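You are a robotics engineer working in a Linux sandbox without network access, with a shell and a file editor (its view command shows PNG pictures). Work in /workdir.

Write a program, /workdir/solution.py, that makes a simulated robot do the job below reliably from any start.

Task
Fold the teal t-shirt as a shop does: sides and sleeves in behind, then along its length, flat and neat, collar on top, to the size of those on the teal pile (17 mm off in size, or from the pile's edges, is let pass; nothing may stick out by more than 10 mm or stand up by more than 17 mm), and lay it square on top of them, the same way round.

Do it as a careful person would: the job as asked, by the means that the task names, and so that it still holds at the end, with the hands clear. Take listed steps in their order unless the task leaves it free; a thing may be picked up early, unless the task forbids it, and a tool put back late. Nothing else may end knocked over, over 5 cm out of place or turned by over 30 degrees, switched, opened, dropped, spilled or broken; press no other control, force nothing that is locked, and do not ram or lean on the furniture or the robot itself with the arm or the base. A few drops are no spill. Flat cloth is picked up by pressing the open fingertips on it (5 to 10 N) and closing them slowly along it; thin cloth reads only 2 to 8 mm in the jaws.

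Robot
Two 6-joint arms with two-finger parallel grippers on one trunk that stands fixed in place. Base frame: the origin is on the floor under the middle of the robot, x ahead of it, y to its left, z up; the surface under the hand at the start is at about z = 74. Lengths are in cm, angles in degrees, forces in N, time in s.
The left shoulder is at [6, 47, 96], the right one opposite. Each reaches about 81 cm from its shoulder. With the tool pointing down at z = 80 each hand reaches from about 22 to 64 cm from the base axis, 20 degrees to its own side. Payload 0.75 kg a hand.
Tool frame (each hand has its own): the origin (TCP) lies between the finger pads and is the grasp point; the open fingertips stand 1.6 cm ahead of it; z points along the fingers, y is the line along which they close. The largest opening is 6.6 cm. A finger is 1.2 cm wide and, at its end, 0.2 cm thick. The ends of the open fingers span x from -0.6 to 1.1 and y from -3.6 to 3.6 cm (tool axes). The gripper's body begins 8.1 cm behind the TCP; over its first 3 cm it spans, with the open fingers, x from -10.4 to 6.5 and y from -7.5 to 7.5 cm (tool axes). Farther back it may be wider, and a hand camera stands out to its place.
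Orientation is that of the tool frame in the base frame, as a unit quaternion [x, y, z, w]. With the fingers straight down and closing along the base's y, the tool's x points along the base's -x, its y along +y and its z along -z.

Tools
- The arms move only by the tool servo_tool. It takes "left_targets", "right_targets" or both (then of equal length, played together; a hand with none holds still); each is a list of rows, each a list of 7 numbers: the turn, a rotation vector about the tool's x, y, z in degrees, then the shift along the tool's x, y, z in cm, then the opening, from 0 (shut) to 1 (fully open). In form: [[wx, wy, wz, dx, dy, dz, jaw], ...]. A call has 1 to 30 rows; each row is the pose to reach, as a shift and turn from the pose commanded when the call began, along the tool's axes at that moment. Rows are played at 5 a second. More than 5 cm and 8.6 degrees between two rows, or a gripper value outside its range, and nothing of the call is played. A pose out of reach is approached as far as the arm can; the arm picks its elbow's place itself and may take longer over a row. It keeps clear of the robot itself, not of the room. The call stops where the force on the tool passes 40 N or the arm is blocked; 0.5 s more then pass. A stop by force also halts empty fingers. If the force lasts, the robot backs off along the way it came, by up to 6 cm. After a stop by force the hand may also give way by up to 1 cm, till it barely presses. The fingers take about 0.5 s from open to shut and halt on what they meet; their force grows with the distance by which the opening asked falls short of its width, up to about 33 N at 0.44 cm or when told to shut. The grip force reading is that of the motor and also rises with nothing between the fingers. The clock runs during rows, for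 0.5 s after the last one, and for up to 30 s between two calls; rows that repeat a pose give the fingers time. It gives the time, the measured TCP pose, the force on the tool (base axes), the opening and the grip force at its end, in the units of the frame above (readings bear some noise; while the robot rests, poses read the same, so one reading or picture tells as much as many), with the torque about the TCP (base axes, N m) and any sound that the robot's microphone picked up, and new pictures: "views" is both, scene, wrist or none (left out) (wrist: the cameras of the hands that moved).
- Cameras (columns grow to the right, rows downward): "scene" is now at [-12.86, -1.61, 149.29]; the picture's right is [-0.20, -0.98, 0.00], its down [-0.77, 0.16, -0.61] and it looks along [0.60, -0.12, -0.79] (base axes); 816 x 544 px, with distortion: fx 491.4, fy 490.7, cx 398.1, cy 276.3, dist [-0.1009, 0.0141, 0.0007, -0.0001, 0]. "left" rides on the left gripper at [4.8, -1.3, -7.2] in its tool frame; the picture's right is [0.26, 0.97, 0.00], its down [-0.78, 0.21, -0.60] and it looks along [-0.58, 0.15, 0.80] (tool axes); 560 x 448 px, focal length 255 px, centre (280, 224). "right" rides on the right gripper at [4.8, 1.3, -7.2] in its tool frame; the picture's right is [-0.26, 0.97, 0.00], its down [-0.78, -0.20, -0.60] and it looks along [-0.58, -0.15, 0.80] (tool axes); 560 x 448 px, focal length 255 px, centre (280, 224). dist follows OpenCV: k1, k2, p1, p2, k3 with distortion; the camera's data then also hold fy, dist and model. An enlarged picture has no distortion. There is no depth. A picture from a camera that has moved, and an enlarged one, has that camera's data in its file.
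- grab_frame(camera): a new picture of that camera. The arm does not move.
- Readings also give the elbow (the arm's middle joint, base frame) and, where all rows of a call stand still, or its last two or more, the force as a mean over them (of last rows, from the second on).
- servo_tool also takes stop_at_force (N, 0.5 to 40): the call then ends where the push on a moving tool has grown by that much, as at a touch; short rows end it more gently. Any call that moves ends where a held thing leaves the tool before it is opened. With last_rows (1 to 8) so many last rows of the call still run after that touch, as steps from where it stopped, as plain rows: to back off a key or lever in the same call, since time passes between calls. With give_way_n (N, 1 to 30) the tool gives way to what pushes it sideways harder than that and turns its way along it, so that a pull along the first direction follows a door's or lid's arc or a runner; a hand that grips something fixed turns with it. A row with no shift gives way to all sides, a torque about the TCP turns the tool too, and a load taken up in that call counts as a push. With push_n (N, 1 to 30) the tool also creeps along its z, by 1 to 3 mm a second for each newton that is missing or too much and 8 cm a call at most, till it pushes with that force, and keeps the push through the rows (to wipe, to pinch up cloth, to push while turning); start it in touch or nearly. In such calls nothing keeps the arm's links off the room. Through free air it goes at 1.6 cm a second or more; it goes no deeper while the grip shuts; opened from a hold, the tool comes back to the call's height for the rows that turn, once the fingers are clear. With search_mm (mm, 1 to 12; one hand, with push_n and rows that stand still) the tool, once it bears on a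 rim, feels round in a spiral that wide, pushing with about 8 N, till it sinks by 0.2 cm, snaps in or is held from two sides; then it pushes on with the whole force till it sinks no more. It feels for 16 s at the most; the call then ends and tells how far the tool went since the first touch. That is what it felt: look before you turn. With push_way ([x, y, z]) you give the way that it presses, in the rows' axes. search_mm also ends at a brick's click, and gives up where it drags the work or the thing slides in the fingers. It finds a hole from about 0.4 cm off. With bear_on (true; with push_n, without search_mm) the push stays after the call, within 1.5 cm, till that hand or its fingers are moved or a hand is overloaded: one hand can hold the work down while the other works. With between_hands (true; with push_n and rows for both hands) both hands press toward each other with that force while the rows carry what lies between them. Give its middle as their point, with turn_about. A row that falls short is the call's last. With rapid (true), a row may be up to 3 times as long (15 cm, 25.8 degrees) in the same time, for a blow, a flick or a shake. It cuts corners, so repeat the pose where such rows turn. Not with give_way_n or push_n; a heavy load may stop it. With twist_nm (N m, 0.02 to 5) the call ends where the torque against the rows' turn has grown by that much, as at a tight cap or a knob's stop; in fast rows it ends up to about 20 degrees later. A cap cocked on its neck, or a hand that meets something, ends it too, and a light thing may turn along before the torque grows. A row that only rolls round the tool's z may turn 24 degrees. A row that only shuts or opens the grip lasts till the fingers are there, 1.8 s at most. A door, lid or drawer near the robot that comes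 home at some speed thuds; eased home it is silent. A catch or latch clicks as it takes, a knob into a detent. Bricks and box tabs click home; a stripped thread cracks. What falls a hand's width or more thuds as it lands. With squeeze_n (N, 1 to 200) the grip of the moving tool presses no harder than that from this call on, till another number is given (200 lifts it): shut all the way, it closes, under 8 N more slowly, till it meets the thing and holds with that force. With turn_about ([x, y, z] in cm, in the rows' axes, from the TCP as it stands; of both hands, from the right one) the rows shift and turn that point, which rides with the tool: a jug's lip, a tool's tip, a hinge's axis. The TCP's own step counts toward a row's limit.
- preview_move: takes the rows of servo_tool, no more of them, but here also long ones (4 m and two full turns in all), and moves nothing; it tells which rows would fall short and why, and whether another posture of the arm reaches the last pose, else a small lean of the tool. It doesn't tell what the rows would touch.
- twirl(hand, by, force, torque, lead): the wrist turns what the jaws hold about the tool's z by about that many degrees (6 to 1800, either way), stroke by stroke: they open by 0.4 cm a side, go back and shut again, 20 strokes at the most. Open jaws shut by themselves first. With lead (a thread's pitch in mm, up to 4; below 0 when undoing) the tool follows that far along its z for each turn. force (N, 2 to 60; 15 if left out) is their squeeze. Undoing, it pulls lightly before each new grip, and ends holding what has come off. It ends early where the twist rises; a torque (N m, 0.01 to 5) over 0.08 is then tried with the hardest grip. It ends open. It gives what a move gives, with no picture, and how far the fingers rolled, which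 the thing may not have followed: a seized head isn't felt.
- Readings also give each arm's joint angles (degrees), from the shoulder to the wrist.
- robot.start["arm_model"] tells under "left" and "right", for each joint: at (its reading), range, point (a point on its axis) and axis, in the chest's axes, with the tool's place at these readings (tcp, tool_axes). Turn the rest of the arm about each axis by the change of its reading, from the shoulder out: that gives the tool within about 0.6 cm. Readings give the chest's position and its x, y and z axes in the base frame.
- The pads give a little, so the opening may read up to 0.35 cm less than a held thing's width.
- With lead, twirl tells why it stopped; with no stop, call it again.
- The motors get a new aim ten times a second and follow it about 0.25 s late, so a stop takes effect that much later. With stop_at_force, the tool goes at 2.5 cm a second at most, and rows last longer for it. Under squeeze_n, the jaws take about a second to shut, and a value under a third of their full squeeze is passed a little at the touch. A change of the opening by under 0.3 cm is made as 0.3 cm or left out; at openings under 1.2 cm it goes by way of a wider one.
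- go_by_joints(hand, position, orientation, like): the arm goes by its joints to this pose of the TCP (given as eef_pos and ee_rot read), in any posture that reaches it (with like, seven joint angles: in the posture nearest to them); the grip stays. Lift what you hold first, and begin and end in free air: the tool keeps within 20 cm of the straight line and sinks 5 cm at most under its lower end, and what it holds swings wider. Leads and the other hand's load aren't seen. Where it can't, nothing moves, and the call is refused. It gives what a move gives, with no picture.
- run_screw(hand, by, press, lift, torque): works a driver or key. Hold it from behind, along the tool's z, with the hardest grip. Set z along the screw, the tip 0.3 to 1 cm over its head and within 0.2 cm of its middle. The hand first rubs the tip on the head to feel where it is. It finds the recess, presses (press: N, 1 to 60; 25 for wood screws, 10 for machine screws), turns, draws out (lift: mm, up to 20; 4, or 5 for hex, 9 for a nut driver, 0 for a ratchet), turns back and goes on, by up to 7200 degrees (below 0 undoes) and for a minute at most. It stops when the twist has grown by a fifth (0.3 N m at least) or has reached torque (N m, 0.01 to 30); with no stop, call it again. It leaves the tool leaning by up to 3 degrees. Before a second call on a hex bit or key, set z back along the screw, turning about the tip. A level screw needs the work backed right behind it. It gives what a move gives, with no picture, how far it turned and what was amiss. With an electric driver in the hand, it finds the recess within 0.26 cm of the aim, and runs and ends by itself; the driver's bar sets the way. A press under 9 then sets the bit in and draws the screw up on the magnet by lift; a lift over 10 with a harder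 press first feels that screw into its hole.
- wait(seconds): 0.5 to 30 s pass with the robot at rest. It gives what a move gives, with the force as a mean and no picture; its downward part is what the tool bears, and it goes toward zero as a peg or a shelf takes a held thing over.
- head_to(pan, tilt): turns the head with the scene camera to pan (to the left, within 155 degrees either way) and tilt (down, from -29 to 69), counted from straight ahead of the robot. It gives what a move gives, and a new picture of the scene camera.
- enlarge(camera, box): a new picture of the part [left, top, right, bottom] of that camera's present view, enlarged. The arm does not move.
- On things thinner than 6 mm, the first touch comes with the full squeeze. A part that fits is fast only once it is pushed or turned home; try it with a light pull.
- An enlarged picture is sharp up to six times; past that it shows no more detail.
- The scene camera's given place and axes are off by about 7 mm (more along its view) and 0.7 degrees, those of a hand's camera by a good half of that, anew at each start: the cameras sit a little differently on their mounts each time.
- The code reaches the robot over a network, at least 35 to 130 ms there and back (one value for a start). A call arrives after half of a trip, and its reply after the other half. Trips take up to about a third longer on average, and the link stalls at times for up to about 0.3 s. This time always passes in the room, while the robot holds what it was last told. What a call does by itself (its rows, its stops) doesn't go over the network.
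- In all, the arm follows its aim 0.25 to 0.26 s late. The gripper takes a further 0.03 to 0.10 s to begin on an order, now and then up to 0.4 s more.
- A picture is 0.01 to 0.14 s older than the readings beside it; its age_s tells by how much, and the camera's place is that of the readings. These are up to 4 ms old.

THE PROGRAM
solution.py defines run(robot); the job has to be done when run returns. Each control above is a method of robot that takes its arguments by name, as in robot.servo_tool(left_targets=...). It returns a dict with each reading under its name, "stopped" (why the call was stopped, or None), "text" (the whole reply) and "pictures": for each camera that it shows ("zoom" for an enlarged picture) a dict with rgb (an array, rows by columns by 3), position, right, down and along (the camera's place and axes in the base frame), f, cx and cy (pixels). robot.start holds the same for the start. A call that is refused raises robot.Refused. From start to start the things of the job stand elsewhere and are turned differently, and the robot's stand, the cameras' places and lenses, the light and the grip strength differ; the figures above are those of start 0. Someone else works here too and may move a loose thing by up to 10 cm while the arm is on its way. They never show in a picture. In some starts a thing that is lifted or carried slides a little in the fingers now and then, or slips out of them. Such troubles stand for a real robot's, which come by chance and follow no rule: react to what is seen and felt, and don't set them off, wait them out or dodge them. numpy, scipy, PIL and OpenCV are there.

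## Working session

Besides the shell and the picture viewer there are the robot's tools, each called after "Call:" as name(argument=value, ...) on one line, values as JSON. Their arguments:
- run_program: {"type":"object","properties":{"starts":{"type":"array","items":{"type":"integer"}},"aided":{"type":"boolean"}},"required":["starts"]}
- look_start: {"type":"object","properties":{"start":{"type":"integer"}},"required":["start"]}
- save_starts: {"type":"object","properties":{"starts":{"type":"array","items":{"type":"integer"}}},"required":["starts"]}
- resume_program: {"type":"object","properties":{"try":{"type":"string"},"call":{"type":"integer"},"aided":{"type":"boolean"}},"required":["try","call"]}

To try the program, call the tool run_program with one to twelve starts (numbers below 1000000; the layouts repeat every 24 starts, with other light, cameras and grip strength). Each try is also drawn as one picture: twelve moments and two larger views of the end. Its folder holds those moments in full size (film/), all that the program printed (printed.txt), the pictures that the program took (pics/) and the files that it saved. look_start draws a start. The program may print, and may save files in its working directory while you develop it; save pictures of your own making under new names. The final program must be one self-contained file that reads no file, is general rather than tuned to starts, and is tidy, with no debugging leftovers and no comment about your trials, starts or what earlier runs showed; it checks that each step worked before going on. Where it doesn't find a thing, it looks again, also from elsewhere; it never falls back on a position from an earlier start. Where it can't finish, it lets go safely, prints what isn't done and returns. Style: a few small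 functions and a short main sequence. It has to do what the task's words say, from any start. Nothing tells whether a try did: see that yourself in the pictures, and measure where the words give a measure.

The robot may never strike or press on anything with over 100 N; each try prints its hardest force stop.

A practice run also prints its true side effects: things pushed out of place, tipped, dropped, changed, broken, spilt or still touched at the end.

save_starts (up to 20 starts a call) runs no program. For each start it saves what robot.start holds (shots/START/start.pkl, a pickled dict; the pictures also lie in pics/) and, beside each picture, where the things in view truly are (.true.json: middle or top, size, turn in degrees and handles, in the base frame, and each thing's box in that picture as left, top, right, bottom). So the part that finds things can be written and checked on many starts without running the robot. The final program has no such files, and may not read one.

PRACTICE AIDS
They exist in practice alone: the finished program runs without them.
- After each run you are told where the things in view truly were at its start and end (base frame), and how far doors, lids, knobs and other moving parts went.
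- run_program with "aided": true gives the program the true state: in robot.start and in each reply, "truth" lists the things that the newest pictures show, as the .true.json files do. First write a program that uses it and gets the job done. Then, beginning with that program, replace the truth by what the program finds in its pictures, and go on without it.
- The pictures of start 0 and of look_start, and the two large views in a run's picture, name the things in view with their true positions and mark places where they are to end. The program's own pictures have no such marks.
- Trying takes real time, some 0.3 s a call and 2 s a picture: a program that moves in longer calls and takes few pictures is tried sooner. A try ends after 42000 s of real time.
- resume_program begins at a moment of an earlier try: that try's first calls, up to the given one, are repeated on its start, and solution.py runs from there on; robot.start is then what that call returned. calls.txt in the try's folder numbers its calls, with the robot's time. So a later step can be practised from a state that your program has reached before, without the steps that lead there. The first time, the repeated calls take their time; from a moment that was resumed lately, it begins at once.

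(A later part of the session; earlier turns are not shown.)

View /workdir/tmp/a.jpg

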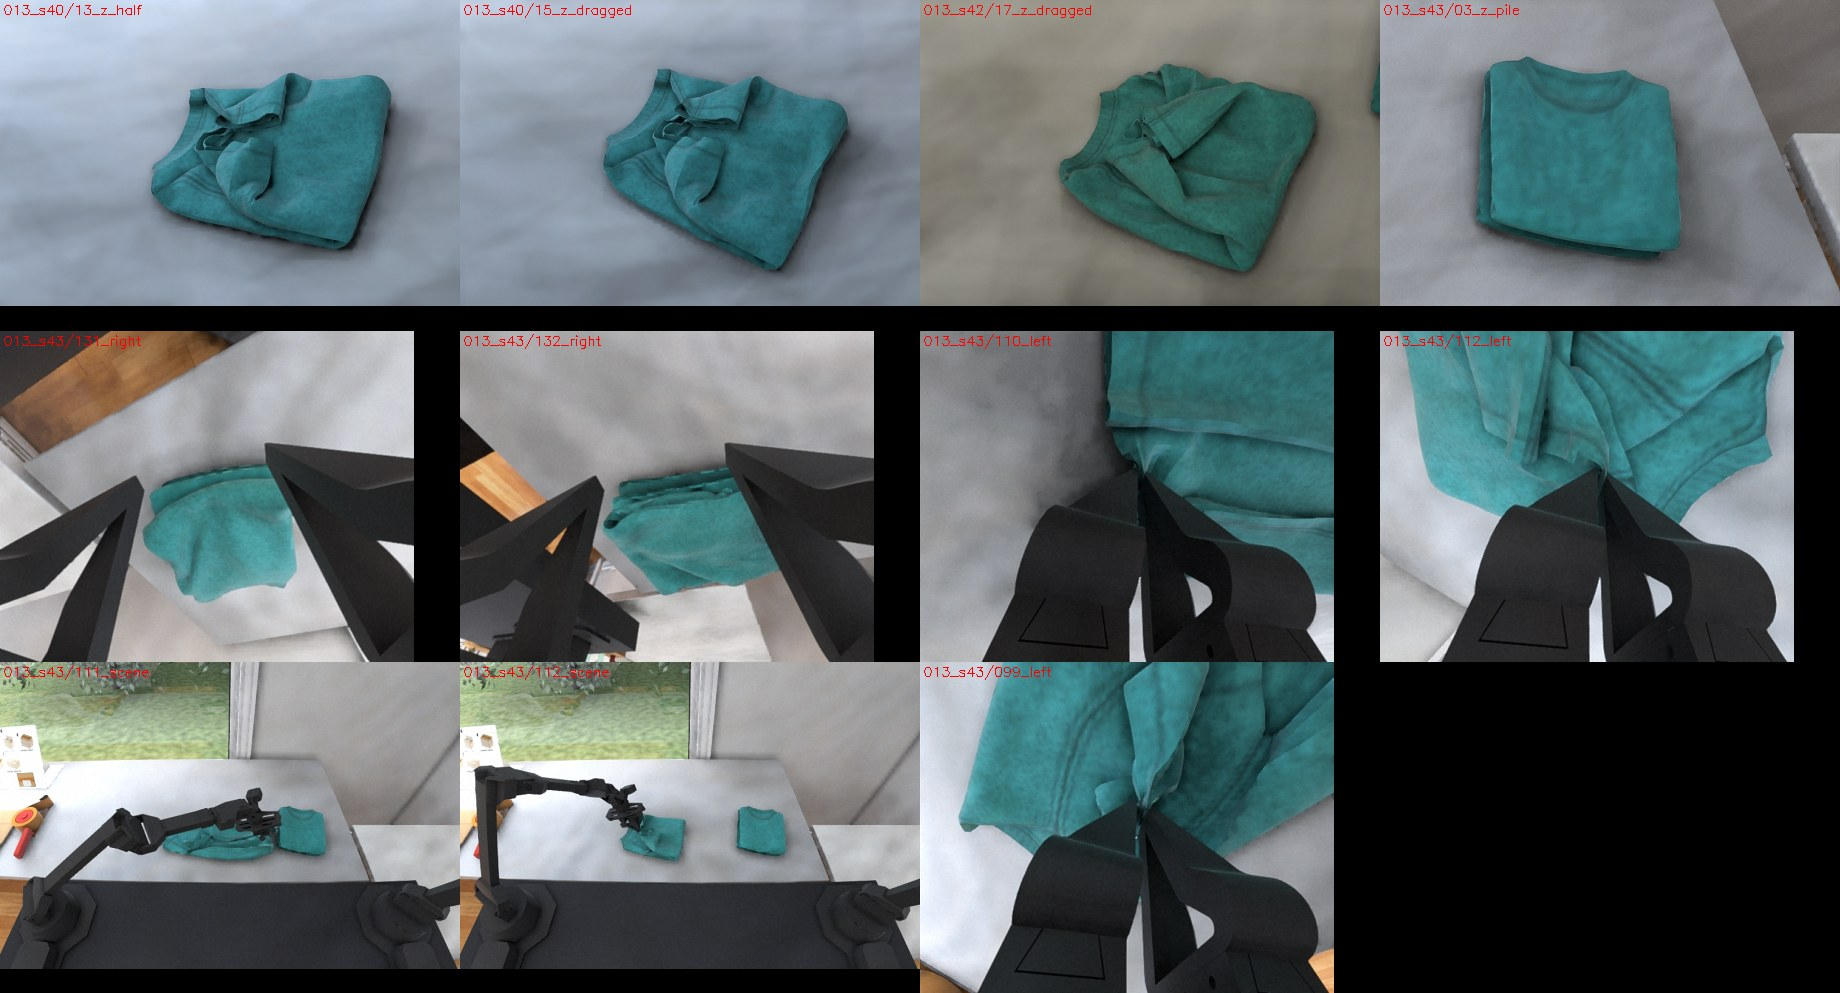

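```bash
cd /workdir; wc -l dev/*.py; ls runs | tail -40
```

```text
   59 dev/b3.py
  112 dev/b4.py
  146 dev/b5.py
  504 dev/core.py
  452 dev/core_b4.py
  504 dev/core_b5.py
   13 dev/dry4.py
   15 dev/dry5.py
   26 dev/fake.py
   26 dev/gridview.py
   24 dev/hooks.py
   91 dev/lib0.py
   14 dev/mont.py
 1986 total
007_start0
007_start1
007_start10
007_start11
007_start2
007_start3
007_start4
007_start5
007_start6
007_start7
007_start8
007_start9
008_start3
009_start4
010_start24
010_start25
010_start26
010_start27
010_start28
010_start29
010_start30
010_start31
010_start32
010_start33
010_start34
010_start35
011_start0
012_start0
013_start36
013_start37
013_start38
013_start39
013_start40
013_start41
013_start42
013_start43
013_start44
013_start45
013_start46
013_start47
```

```bash
cd /workdir; cat dev/core.py
```

```text
import cv2
import numpy as np
from scipy.ndimage import map_coordinates
from scipy.optimize import least_squares
from scipy.spatial.transform import Rotation

TABLE = 74.0
SHOULDER = {"left": np.array([6.0, 47.0, 96.0]), "right": np.array([6.0, -47.0, 96.0])}
PARK = {"left": (24, 64, 112), "right": (24, -64, 112)}
HAND, TIP, JAW, REACH, FAST = 20.0, 1.6, 6.6, 58.5, 9.0
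SCALE, FAR, NEAR, LEFT, RIGHT = 10, 92, 18, 66, -70
UP = np.array([0.0, 0.0, 1.0])


def log(*a):
    pass


def dump(*a):
    pass


class Trouble(Exception):
    """A step did not work out."""


# ---------------------------------------------------------------- geometry

def norm(v):
    return np.linalg.norm(v, axis=-1)


def unit(v):
    return np.asarray(v, float) / (norm(v) + 1e-9)


def way(degrees):
    return np.array([np.cos(np.radians(degrees)), np.sin(np.radians(degrees))])


def angle(v):
    return np.degrees(np.arctan2(v[1], v[0]))


def wrap(degrees, period=360):
    return (degrees + period / 2) % period - period / 2


def at(xy, height):
    return np.array([xy[0], xy[1], TABLE + height])


def turn(axis, degrees):
    return Rotation.from_rotvec(np.asarray(axis, float) * degrees, degrees=True).as_matrix()


def tool(yaw, lean=0.0):
    """Fingers down, closing across the direction yaw and leaning toward it."""
    return turn(UP, yaw) @ turn([0, -1, 0], lean) @ np.diag([-1.0, 1.0, -1.0])


def bearing(hand, p):
    return angle(np.asarray(p)[:2] - SHOULDER[hand][:2])


def within_reach(hand, tip, R):
    """The pose nearest to the one asked for that the arm reaches, by leaning the tool outward."""
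    out = tip - SHOULDER[hand]
    far = min(norm(out), REACH + HAND + TIP - 0.3)
    out = unit(out)
    need = np.arccos(np.clip((far ** 2 + (HAND + TIP) ** 2 - REACH ** 2) / (2 * far * (HAND + TIP)), -1, 1))
    excess = np.arccos(np.clip(out @ R[:, 2], -1, 1)) - need
    if excess > 0:
        R = turn(unit(np.cross(R[:, 2], out)), np.degrees(excess)) @ R
    return SHOULDER[hand] + far * out, R


def leg(hand, start, goal):
    """The poses from one waypoint to the next, as a function of the fraction covered."""
    p, (q, Q) = start[0], within_reach(hand, np.asarray(goal[0], float), goal[1])
    R, Q = turn(UP, -bearing(hand, p)) @ start[1], turn(UP, -bearing(hand, q)) @ Q
    spin = Rotation.from_matrix(R.T @ Q).as_rotvec(degrees=True)

    def pose(t):
        place = p + (q - p) * t
        return *within_reach(hand, place, turn(UP, bearing(hand, place)) @ R @ turn(spin, t)), goal[2]
    return pose


def give(hand, place, force):
    """How far the soft joints yield to a force on the fingertips."""
    out = np.append(place[:2] - SHOULDER[hand][:2], 0)
    axes = np.array([unit(out), np.cross(UP, unit(out)), UP])
    return axes @ force * [1 / 12, out @ out / 18000, out @ out / 40000] @ axes


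def tilted(R, toward, degrees):
    """The orientation with the wrist leaning toward a direction, so that the fingers trail."""
    return turn(np.append(way(toward + 90), 0), degrees) @ R


def pinch_pose(hand, xy, out, tilt=0.0):
    """A reachable orientation that closes nearly along the direction out, and the direction that it gets.

    The fingertips are level but for the tilt, which lowers the one on that side."""
    options = []
    for yaw in bearing(hand, xy) + np.arange(-88, 89, 2):
        closing = out + wrap(yaw + 90 - out, 180)
        for lean in range(0, 46, 2):
            R = tilted(tool(yaw, lean), closing, tilt)
            if norm(at(xy, 0) - (HAND + TIP) * R[:, 2] - SHOULDER[hand]) < REACH - 0.4:
                options.append((abs(closing - out) + lean + 4 * max(0, lean - 28), R, closing))
                break
    if not options:
        raise Trouble("the cloth is out of reach")
    return min(options, key=lambda o: o[0])[1:]


# -------------------------------------------------------------------- arms

class Arms:
    """Moves the fingertips along waypoints (place, orientation, opening) in the base frame."""

    def __init__(self, robot):
        self.robot, self.reply = robot, robot.start
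        self.offset = {h: np.zeros(3) for h in SHOULDER}
        self.aim = {h: (*self.pose(h), float(self.opening(h) > 1.5)) for h in SHOULDER}
        self.astray, self.closing = set(), {}

    def pose(self, hand):
        R = Rotation.from_quat(self.reply[hand + "_ee_rot"]).as_matrix()
        return self.reply[hand + "_eef_pos"] + TIP * R[:, 2] + self.offset[hand], R

    def place(self, hand):
        return self.aim[hand][0][:2]

    def opening(self, hand):
        return self.reply[hand + "_opening"]

    def holds(self, hand):
        return self.aim[hand][2] == 0 and self.opening(hand) > 0.06

    def sample(self, paths, step):
        """Rows along the waypoints, each as long as the step and the servo allow."""
        rows, ts, most = [self.aim], np.linspace(0, 1, 41), max(7.6, 1.7 * step)
        for goals in zip(*paths.values()):
            legs = {h: leg(h, rows[-1][h], goal) for h, goal in zip(paths, goals)}
            cost = np.max([[max(norm(q - TIP * Q[:, 2] - p + TIP * R[:, 2]) / step,
                                np.degrees(Rotation.from_matrix(R.T @ Q).magnitude()) / most)
                            for (p, R, _), (q, Q, _) in zip(poses, poses[1:])]
                           for poses in ([pose(t) for t in ts] for pose in legs.values())], 0)
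            spent = np.append(0, np.cumsum(cost + 1e-9))
            for t in np.interp(np.linspace(0, spent[-1], int(np.ceil(spent[-1])) + 1)[1:], spent, ts):
                rows.append({h: pose(t) for h, pose in legs.items()})
        return rows[1:]

    def move(self, paths, step=4.4, **options):
        """Plays the paths together; tells whether they ran to their end."""
        rows = self.sample(paths, step)
        for i in range(0, len(rows), 30):
            targets = {}
            for h in paths:
                p, R, _ = self.aim[h]
                targets[h + "_targets"] = [
                    [*Rotation.from_matrix(R.T @ Q).as_rotvec(degrees=True).tolist(),
                     *(R.T @ (q - TIP * Q[:, 2] - p + TIP * R[:, 2])).tolist(), float(jaw)]
                    for q, Q, jaw in (row[h] for row in rows[i:i + 30])]
            self.reply = self.robot.servo_tool(**targets, rapid=step > 4.5, **options)
            self.aim.update(rows[i:i + 30][-1])
            log("move", self, paths)
            if self.reply["stopped"] or "short by" in self.reply["text"]:
                missed = any(norm(self.pose(h)[0] - self.aim[h][0]) > 4 for h in paths)
                self.aim.update({h: (*self.pose(h), self.aim[h][2]) for h in paths})
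                self.astray.update(paths)
                if self.reply["stopped"] or missed:
                    return False
        return True

    def shifted(self, hand, by, jaw=None):
        p, R, now = self.aim[hand]
        return p + by, R, now if jaw is None else jaw

    def settle(self, *hands):
        """Makes up for the distance by which the hands trail their aims."""
        self.move({h: [self.shifted(h, np.clip(self.aim[h][0] - self.pose(h)[0], -1.5, 1.5) * [1, 1, 0])]
                   for h in hands})

    def park(self, *hands):
        """Takes the open hands out of the picture, by the joints where the aim is no longer known."""
        home = {h: (np.array(PARK[h], float), tool(bearing(h, PARK[h]) / 2), 1) for h in hands}
        rise = {h: (at(self.place(h), max(self.aim[h][0][2] - TABLE, 18)), self.aim[h][1], 1) for h in hands}
        self.move({h: [rise[h], home[h]] for h in hands}, step=FAST)
        for h in self.astray & set(hands):
            p, R, _ = home[h]
            try:
                self.reply = self.robot.go_by_joints(hand=h, position=(p - TIP * R[:, 2] - self.offset[h]).tolist(),
                                                     orientation=Rotation.from_matrix(R).as_quat().tolist())
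            except self.robot.Refused as e:
                log("REFUSED", e)
                continue
            self.aim[h] = home[h]
            self.astray.discard(h)

    def press(self, poses, force=7.0):
        """Sets the fingertips down at each hand's waypoint and presses them on with about that force."""
        self.move({h: [(at(self.place(h), max(self.aim[h][0][2] - TABLE, 14)), self.aim[h][1], jaw),
                       (p + 13 * UP, R, jaw), (p + 8 * UP, R, jaw)] for h, (p, R, jaw) in poses.items()}, step=FAST)
        self.move({h: [(p + height * UP, R, jaw) for height in (4.5, 2.6, 1.8)] for h, (p, R, jaw) in poses.items()})
        soft = {h: give(h, p, UP)[2] for h, (p, _, _) in poses.items()}
        lag = {h: np.clip(self.pose(h)[0] - self.aim[h][0], [-2, -2, -2], [2, 2, 0.9]) for h in poses}
        self.move({h: [(p - lag[h] - force * soft[h] * UP, R, jaw)] for h, (p, R, jaw) in poses.items()}, step=1.8)
        for _ in range(2):
            lack = {h: force - self.reply[h + "_ft_force"][2] for h in poses}
            light = {h: [self.shifted(h, -(0.2 + min(lack[h], 6) * soft[h]) * UP)] for h in poses if lack[h] > 2.5}
            if light:
                self.move(light)

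    def pinch(self, spots, opening=4.6, floor=0.0):
        """Pinches the cloth up between fingers that close on each hand's (place, direction)."""
        poses = {}
        for h, (xy, closing) in spots.items():
            R, self.closing[h] = pinch_pose(h, xy, closing)
            poses[h] = at(xy, floor + 0.25 + 1.1 * norm(R[:2, 2])), R, opening / JAW
        self.press(poses)
        self.move({h: [self.shifted(h, 0, 0)] for h in spots})
        return self.raise_grip({h: pose[0] for h, pose in poses.items()})

    def gather(self, spots, opening=4.8, tilt=3.0, floor=0.0):
        """Takes all layers of an edge: a finger pins each hand's place, the other sweeps in from its direction."""
        poses, ends = {}, {}
        for h, (xy, out) in spots.items():
            R, self.closing[h] = pinch_pose(h, xy + way(out) * opening / 2, out, tilt)
            low = floor + 0.15 + 1.1 * abs(R[2, 0])
            half = opening / 2 * R[:, 1] * np.sign(R[:2, 1] @ way(out))
            poses[h], ends[h] = (at(xy + half[:2], low - half[2]), R, opening / JAW), at(xy, low)
        self.press(poses)
        self.move({h: [self.shifted(h, (ends[h] - poses[h][0]) * [t, t, t / 2] - give(h, ends[h], 9 * np.append(
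            way(self.closing[h]), 0)), opening / JAW * jaw) for t, jaw in ((0.2, 0.9), (0.55, 0.6), (0.9, 0.28), (1, 0))]
            for h in spots})
        return self.raise_grip(ends)

    def raise_grip(self, places):
        self.move({h: [(p + height * UP, self.aim[h][1], 0) for height in (1.0, 2.5)] for h, p in places.items()},
                  views="wrist")
        return all(self.holds(h) for h in places)

    def release(self, *hands, toward=None):
        """Lets go and leaves; a held edge is stroked over in the direction given for its hand."""
        on = {h: np.append(way(toward[h]), 0) if h in (toward or {}) else np.zeros(3) for h in hands}
        self.move({h: [self.shifted(h, by, 0.45) for by in (0, 0.1 * on[h], 1.5 * on[h], 3 * on[h] + UP,
                                                          3 * on[h] + 5 * UP)] for h in hands})
        self.park(*hands)

    def upright(self, hand, xy, spin=0.0, toward=0.0, lean=0.0):
        """The hand's orientation at xy, turned by spin, and leaning toward a direction as far as it may."""
        yaw, ahead = angle(self.aim[hand][1][:2, 1]) - 90 + spin, bearing(hand, xy)
        lean = np.clip(min(norm(xy - SHOULDER[hand][:2]) / 2.2, 2.8 * (xy[0] - 25)), 0, lean)
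        return tilted(tool(ahead + np.clip(wrap(yaw - ahead), -140, 140)), toward, lean)


# ------------------------------------------------------------------ camera

def project(picture, points):
    seen = (np.asarray(points, float) - picture["position"]) @ np.array(
        [picture["right"], picture["down"], picture["along"]]).T
    x, y = seen[..., 0] / seen[..., 2], seen[..., 1] / seen[..., 2]
    k1, k2 = picture.get("dist", (0, 0))[:2]
    r = x * x + y * y
    gain = picture["f"] * (1 + k1 * r + k2 * r * r)
    return np.stack([gain * x + picture["cx"], gain * y + picture["cy"]], -1)


def corrected(picture, error):
    axes = np.array([picture["right"], picture["down"], picture["along"]])
    right, down, along = Rotation.from_rotvec(error[:3], degrees=True).as_matrix() @ axes
    return dict(picture, position=picture["position"] + error[3:6] @ axes, right=right, down=down, along=along)


def teal(rgb):
    r, g, b = cv2.GaussianBlur(rgb, (3, 3), 0).astype(np.float32).transpose(2, 0, 1)
    return ((g + b) * 0.39 - r > 4) & (b > 0.7 * g) & (b < 1.25 * g)


def to_table(pixels):
    return np.array([FAR, LEFT]) - np.asarray(pixels, float)[..., ::-1] / SCALE


def to_map(xy):
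    return (np.array([FAR, LEFT]) - np.asarray(xy, float))[..., ::-1] * SCALE


def find_fingertips(picture, tips):
    """The pixels of both open fingertips, near where they are expected."""
    rgb = cv2.GaussianBlur(picture["rgb"], (3, 3), 0)
    grey = rgb.max(2)
    body = np.percentile(grey[~teal(rgb)], 8)
    dark = (grey < body + 0.4 * (np.percentile(grey, 90) - body)) & ~teal(rgb)
    dark = cv2.morphologyEx(dark.astype(np.uint8), cv2.MORPH_OPEN, np.ones((2, 2)))
    _, labels, stats, _ = cv2.connectedComponentsWithStats(dark)
    points = np.argwhere(np.isin(labels, np.flatnonzero(stats[:, 4] > 1500)[1:]))[:, ::-1].astype(float)
    expected = project(picture, tips)
    gap = expected[1] - expected[0]
    down = unit(project(picture, tips[0] - UP) - expected[0])
    u, v = np.linalg.solve(np.array([gap, down]).T, (points - expected[0]).T)
    best = None
    for shift in np.arange(-0.5, 0.5, 0.01):
        sides = [np.flatnonzero((np.abs(u - k - shift) < 0.04) & (v < 0.7 * norm(gap))) for k in (0, 1)]
        if all(len(s) for s in sides):
            ends = [s[v[s] > v[s].max() - 2.5] for s in sides]
            depth = min(v[e].mean() for e in ends) + 0.3 * max(v[e].mean() for e in ends)
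            if best is None or depth > best[0]:
                best = depth, np.array([points[e].mean(0) for e in ends])


class Eye:
    """The head camera, matched to the arms by looking at their fingertips."""

    def __init__(self, robot):
        self.robot, self.error = robot, np.zeros(12)
        self.first = robot.head_to(pan=0, tilt=50)
        self.scene = self.first["pictures"]["scene"]

    def picture(self, points):
        pixels = project(corrected(self.scene, self.error), points)
        box = np.clip([pixels.min(0), pixels.max(0)], 0, self.scene["rgb"].shape[1::-1]).ravel()
        reply = self.robot.enlarge(camera="scene", box=box.tolist())
        self.reply = reply
        return corrected(reply["pictures"]["zoom"], self.error)

    def from_above(self, x=(22, 88), y=(-62, 62), height=0.3):
        """The table as seen from straight above, SCALE pixels to the centimetre."""
        picture = self.picture([at((a, b), 0) for a in x for b in y])
        xy = to_table(np.stack(np.meshgrid(np.arange((LEFT - RIGHT) * SCALE), np.arange((FAR - NEAR) * SCALE)), -1))
        pixels = project(picture, np.dstack([xy, np.full(xy.shape[:2], TABLE + height)])).astype(np.float32)
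        return cv2.remap(picture["rgb"], pixels[..., 0], pixels[..., 1], cv2.INTER_LINEAR)

    def calibrate(self, arms):
        sights = []
        for hand, places in (("left", [(33, 42), (60, 44), (52, 19), (33, 9)]),
                             ("right", [(31, 0), (56, -24), (38, -38)])):
            for xy in places:
                R = tool(angle(np.subtract(xy, self.scene["position"][:2])))
                arms.move({hand: [(at(xy, 14), R, 1), (at(xy, 9), R, 1), (at(xy, 9), R, 1)]})
                p, R = arms.pose(hand)
                tips = np.array([p + R @ [0.9, side * (arms.opening(hand) / 2 + 0.1), 0] for side in (-1, 1)])
                picture = self.picture([p + [a, b, 0] for a in (-5, 5) for b in (-9, 9)])
                found = find_fingertips(picture, tips)
                if found is not None:
                    sights.append((hand, tips, picture, found))
            arms.park(hand)

        def misfit(e):
            gaps = [(project(corrected(picture, e), tips + (e[6:9] if hand == "left" else e[9:])) - found).ravel()
                    * 90 / picture["f"] / 0.2 for hand, tips, picture, found in sights]
            return np.concatenate(gaps + [e / np.repeat([1.5, 1.5, 0.4, 0.4], 3)])

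        if len(sights) < 4:
            raise Trouble("the fingertips cannot be seen")
        self.error = least_squares(misfit, self.error, loss="soft_l1").x
        dump("cal", sights, self.error, misfit(self.error))
        for hand, offset in (("left", self.error[6:9]), ("right", self.error[9:])):
            arms.offset[hand] = offset * [1, 1, 0]
            arms.aim[hand] = arms.shifted(hand, arms.offset[hand])


def outlines(mask, least=60):
    mask = cv2.morphologyEx(mask.astype(np.uint8), cv2.MORPH_OPEN, np.ones((5, 5)))
    found = cv2.findContours(mask, cv2.RETR_EXTERNAL, cv2.CHAIN_APPROX_NONE)[0]
    return [to_table(c[:, 0]) for c in sorted(found, key=cv2.contourArea, reverse=True)
            if cv2.contourArea(c) > least * SCALE ** 2]


def area(outline):
    return cv2.contourArea(np.float32(outline))


def filled(outline, grow=0.0):
    mask = np.zeros(((FAR - NEAR) * SCALE, (LEFT - RIGHT) * SCALE), np.uint8)
    pixels = [np.int32(np.round(to_map(outline)))]
    cv2.fillPoly(mask, pixels, 1)
    if grow:
        cv2.polylines(mask, pixels, True, 1, int(2 * grow * SCALE))
    return mask > 0


def squareness(outline):
    return area(outline) / np.prod(cv2.minAreaRect(np.float32(outline))[1])


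def split_heap_and_pile(mask):
    """The outlines of the heap and of the pile, even where they touch."""
    parts = outlines(mask, 150)
    if len(parts) == 1:
        mask = filled(parts[0])
        depth = cv2.distanceTransform(mask.astype(np.uint8), cv2.DIST_L2, 5)
        for core in np.arange(1, 9, 0.25):
            cores = outlines(depth > core * SCALE, 2)
            if len(cores) > 1:
                a, b = (cv2.distanceTransform(np.uint8(~filled(c)), cv2.DIST_L2, 5) for c in cores[:2])
                parts = outlines(mask & (a < b))[:1] + outlines(mask & (a > b))[:1]
                break
    if len(parts) < 2:
        raise Trouble("the t-shirt and the pile are not both in view")
    return sorted(parts[:2], key=squareness)


def inward(outline, point):
    return unit(outline[norm(outline - point) < 4.5].mean(0) - point)


def corner_spot(outline, point, inset=1.9):
    into = inward(outline, point)
    return point + inset * into, angle(into)


# ------------------------------------------------------------------- shirt

HALF = np.array([(0, -1.0), (2.8, -0.7), (5, 0), (6, -1.1), (14, -3.7), (20, -7.2), (25.2, -10.6), (19.8, -19.3),
                 (16.4, -17.7), (16.3, -43.5), (0, -43.5)])
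SHAPE = np.vstack([HALF, HALF[-2:0:-1] * [-1, 1]])


def along(polygon, step=0.5):
    """Evenly spaced points on a clockwise polygon, and its outward normals there."""
    points, normals = [], []
    for a, b in zip(polygon, np.roll(polygon, -1, 0)):
        count = max(1, int(norm(b - a) / step))
        points.extend(a + (b - a) * (np.arange(count)[:, None] + 0.5) / count)
        normals.extend([way(angle(b - a) + 90)] * count)
    return np.array(points), np.array(normals)


class Frame:
    """Places on a flat thing: across it to the right, and along it toward its collar."""

    def __init__(self, origin, heading):
        self.origin, self.heading = np.array(origin, float), heading
        self.axes = np.array([way(heading - 90), way(heading)])

    def __call__(self, *place):
        return self.origin + np.squeeze(place) @ self.axes

    def local(self, xy):
        return (xy - self.origin) @ self.axes.T


def edge_distance(outline):
    """Distance from the outline, negative inside, as a function of places on the table."""
    mask = np.uint8(filled(outline))
    field = (cv2.distanceTransform(1 - mask, cv2.DIST_L2, 5) - cv2.distanceTransform(mask, cv2.DIST_L2, 5)) / SCALE
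    return lambda xy: map_coordinates(field, np.moveaxis(to_map(xy), -1, 0)[::-1], order=1, mode="nearest")


def refit(outline, frame, points, normals):
    """The frame moved so that these points of the shape lie on the outline, and which of them then do."""
    distance = edge_distance(outline)

    def gaps(frame):
        place, out = frame(points), 0.5 * normals @ frame.axes
        return np.where(distance(place + out) - distance(place - out) > 0.6, distance(place), 9)

    for slack in (2.5, 1.5, 1.0):
        near = points[np.abs(gaps(frame)) < slack]
        if len(near) > 5:
            start = np.array([*frame.origin, frame.heading])
            best = least_squares(lambda v: np.append(distance(Frame(v[:2], v[2])(near)), 0.1 * (v - start)), start,
                                 loss="soft_l1", f_scale=0.3, diff_step=1e-3).x
            frame = Frame(best[:2], best[2])
    return frame, np.abs(gaps(frame)) < 0.9


def fit(outline, shape, headings=range(0, 360, 3)):
    """The frame, at the collar, in which most of the outline follows the shape."""
    mask = cv2.resize(filled(outline).astype(np.float32), None, fx=0.2, fy=0.2, interpolation=cv2.INTER_AREA)
    best = (-np.inf,)
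    for heading in headings:
        frame, stamp = Frame((0, 0), heading), np.zeros((141, 141), np.uint8)
        cv2.fillPoly(stamp, [np.int32(16 * (70 - 2 * frame(shape + [0, 20])[:, ::-1]))], 1, shift=4)
        soft = cv2.GaussianBlur(np.float32(stamp), (0, 0), 2.0)
        score = cv2.filter2D(mask, -1, stamp - soft + 0.02 * soft, borderType=cv2.BORDER_CONSTANT)
        _, top, _, pixel = cv2.minMaxLoc(score)
        if top > best[0]:
            best = top, Frame(to_table(np.add(pixel, 0.4) * 5) + frame(0, 20), heading)
    return refit(outline, best[1], *along(shape))


def seams(view):
    """How much darker than its surroundings each pixel is."""
    grey = np.log(view[..., 1:].mean(2).astype(np.float32) + 5)
    return cv2.GaussianBlur(grey, (0, 0), 4) - cv2.GaussianBlur(grey, (0, 0), 1.2)


def neckline(view, frame):
    """How clearly the deep neckline of the front shows."""
    t = np.linspace(-0.95, 0.95, 40)
    arc, dark = np.stack([6 * np.sin(t), -1.2 - 5.8 * np.cos(t)], -1), seams(view)
    return max(np.median(map_coordinates(dark, to_map(frame(arc + [a, b])).T[::-1], order=1))
               for a in np.arange(-0.8, 0.9, 0.2) for b in np.arange(-1, 1.1, 0.1))


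def folded_shape(length):
    half = np.vstack([HALF[:4], [(9.35, -2.1), (9.35, -length), (0, -length)]])
    return np.vstack([half, half[-2:0:-1] * [-1, 1]])
```

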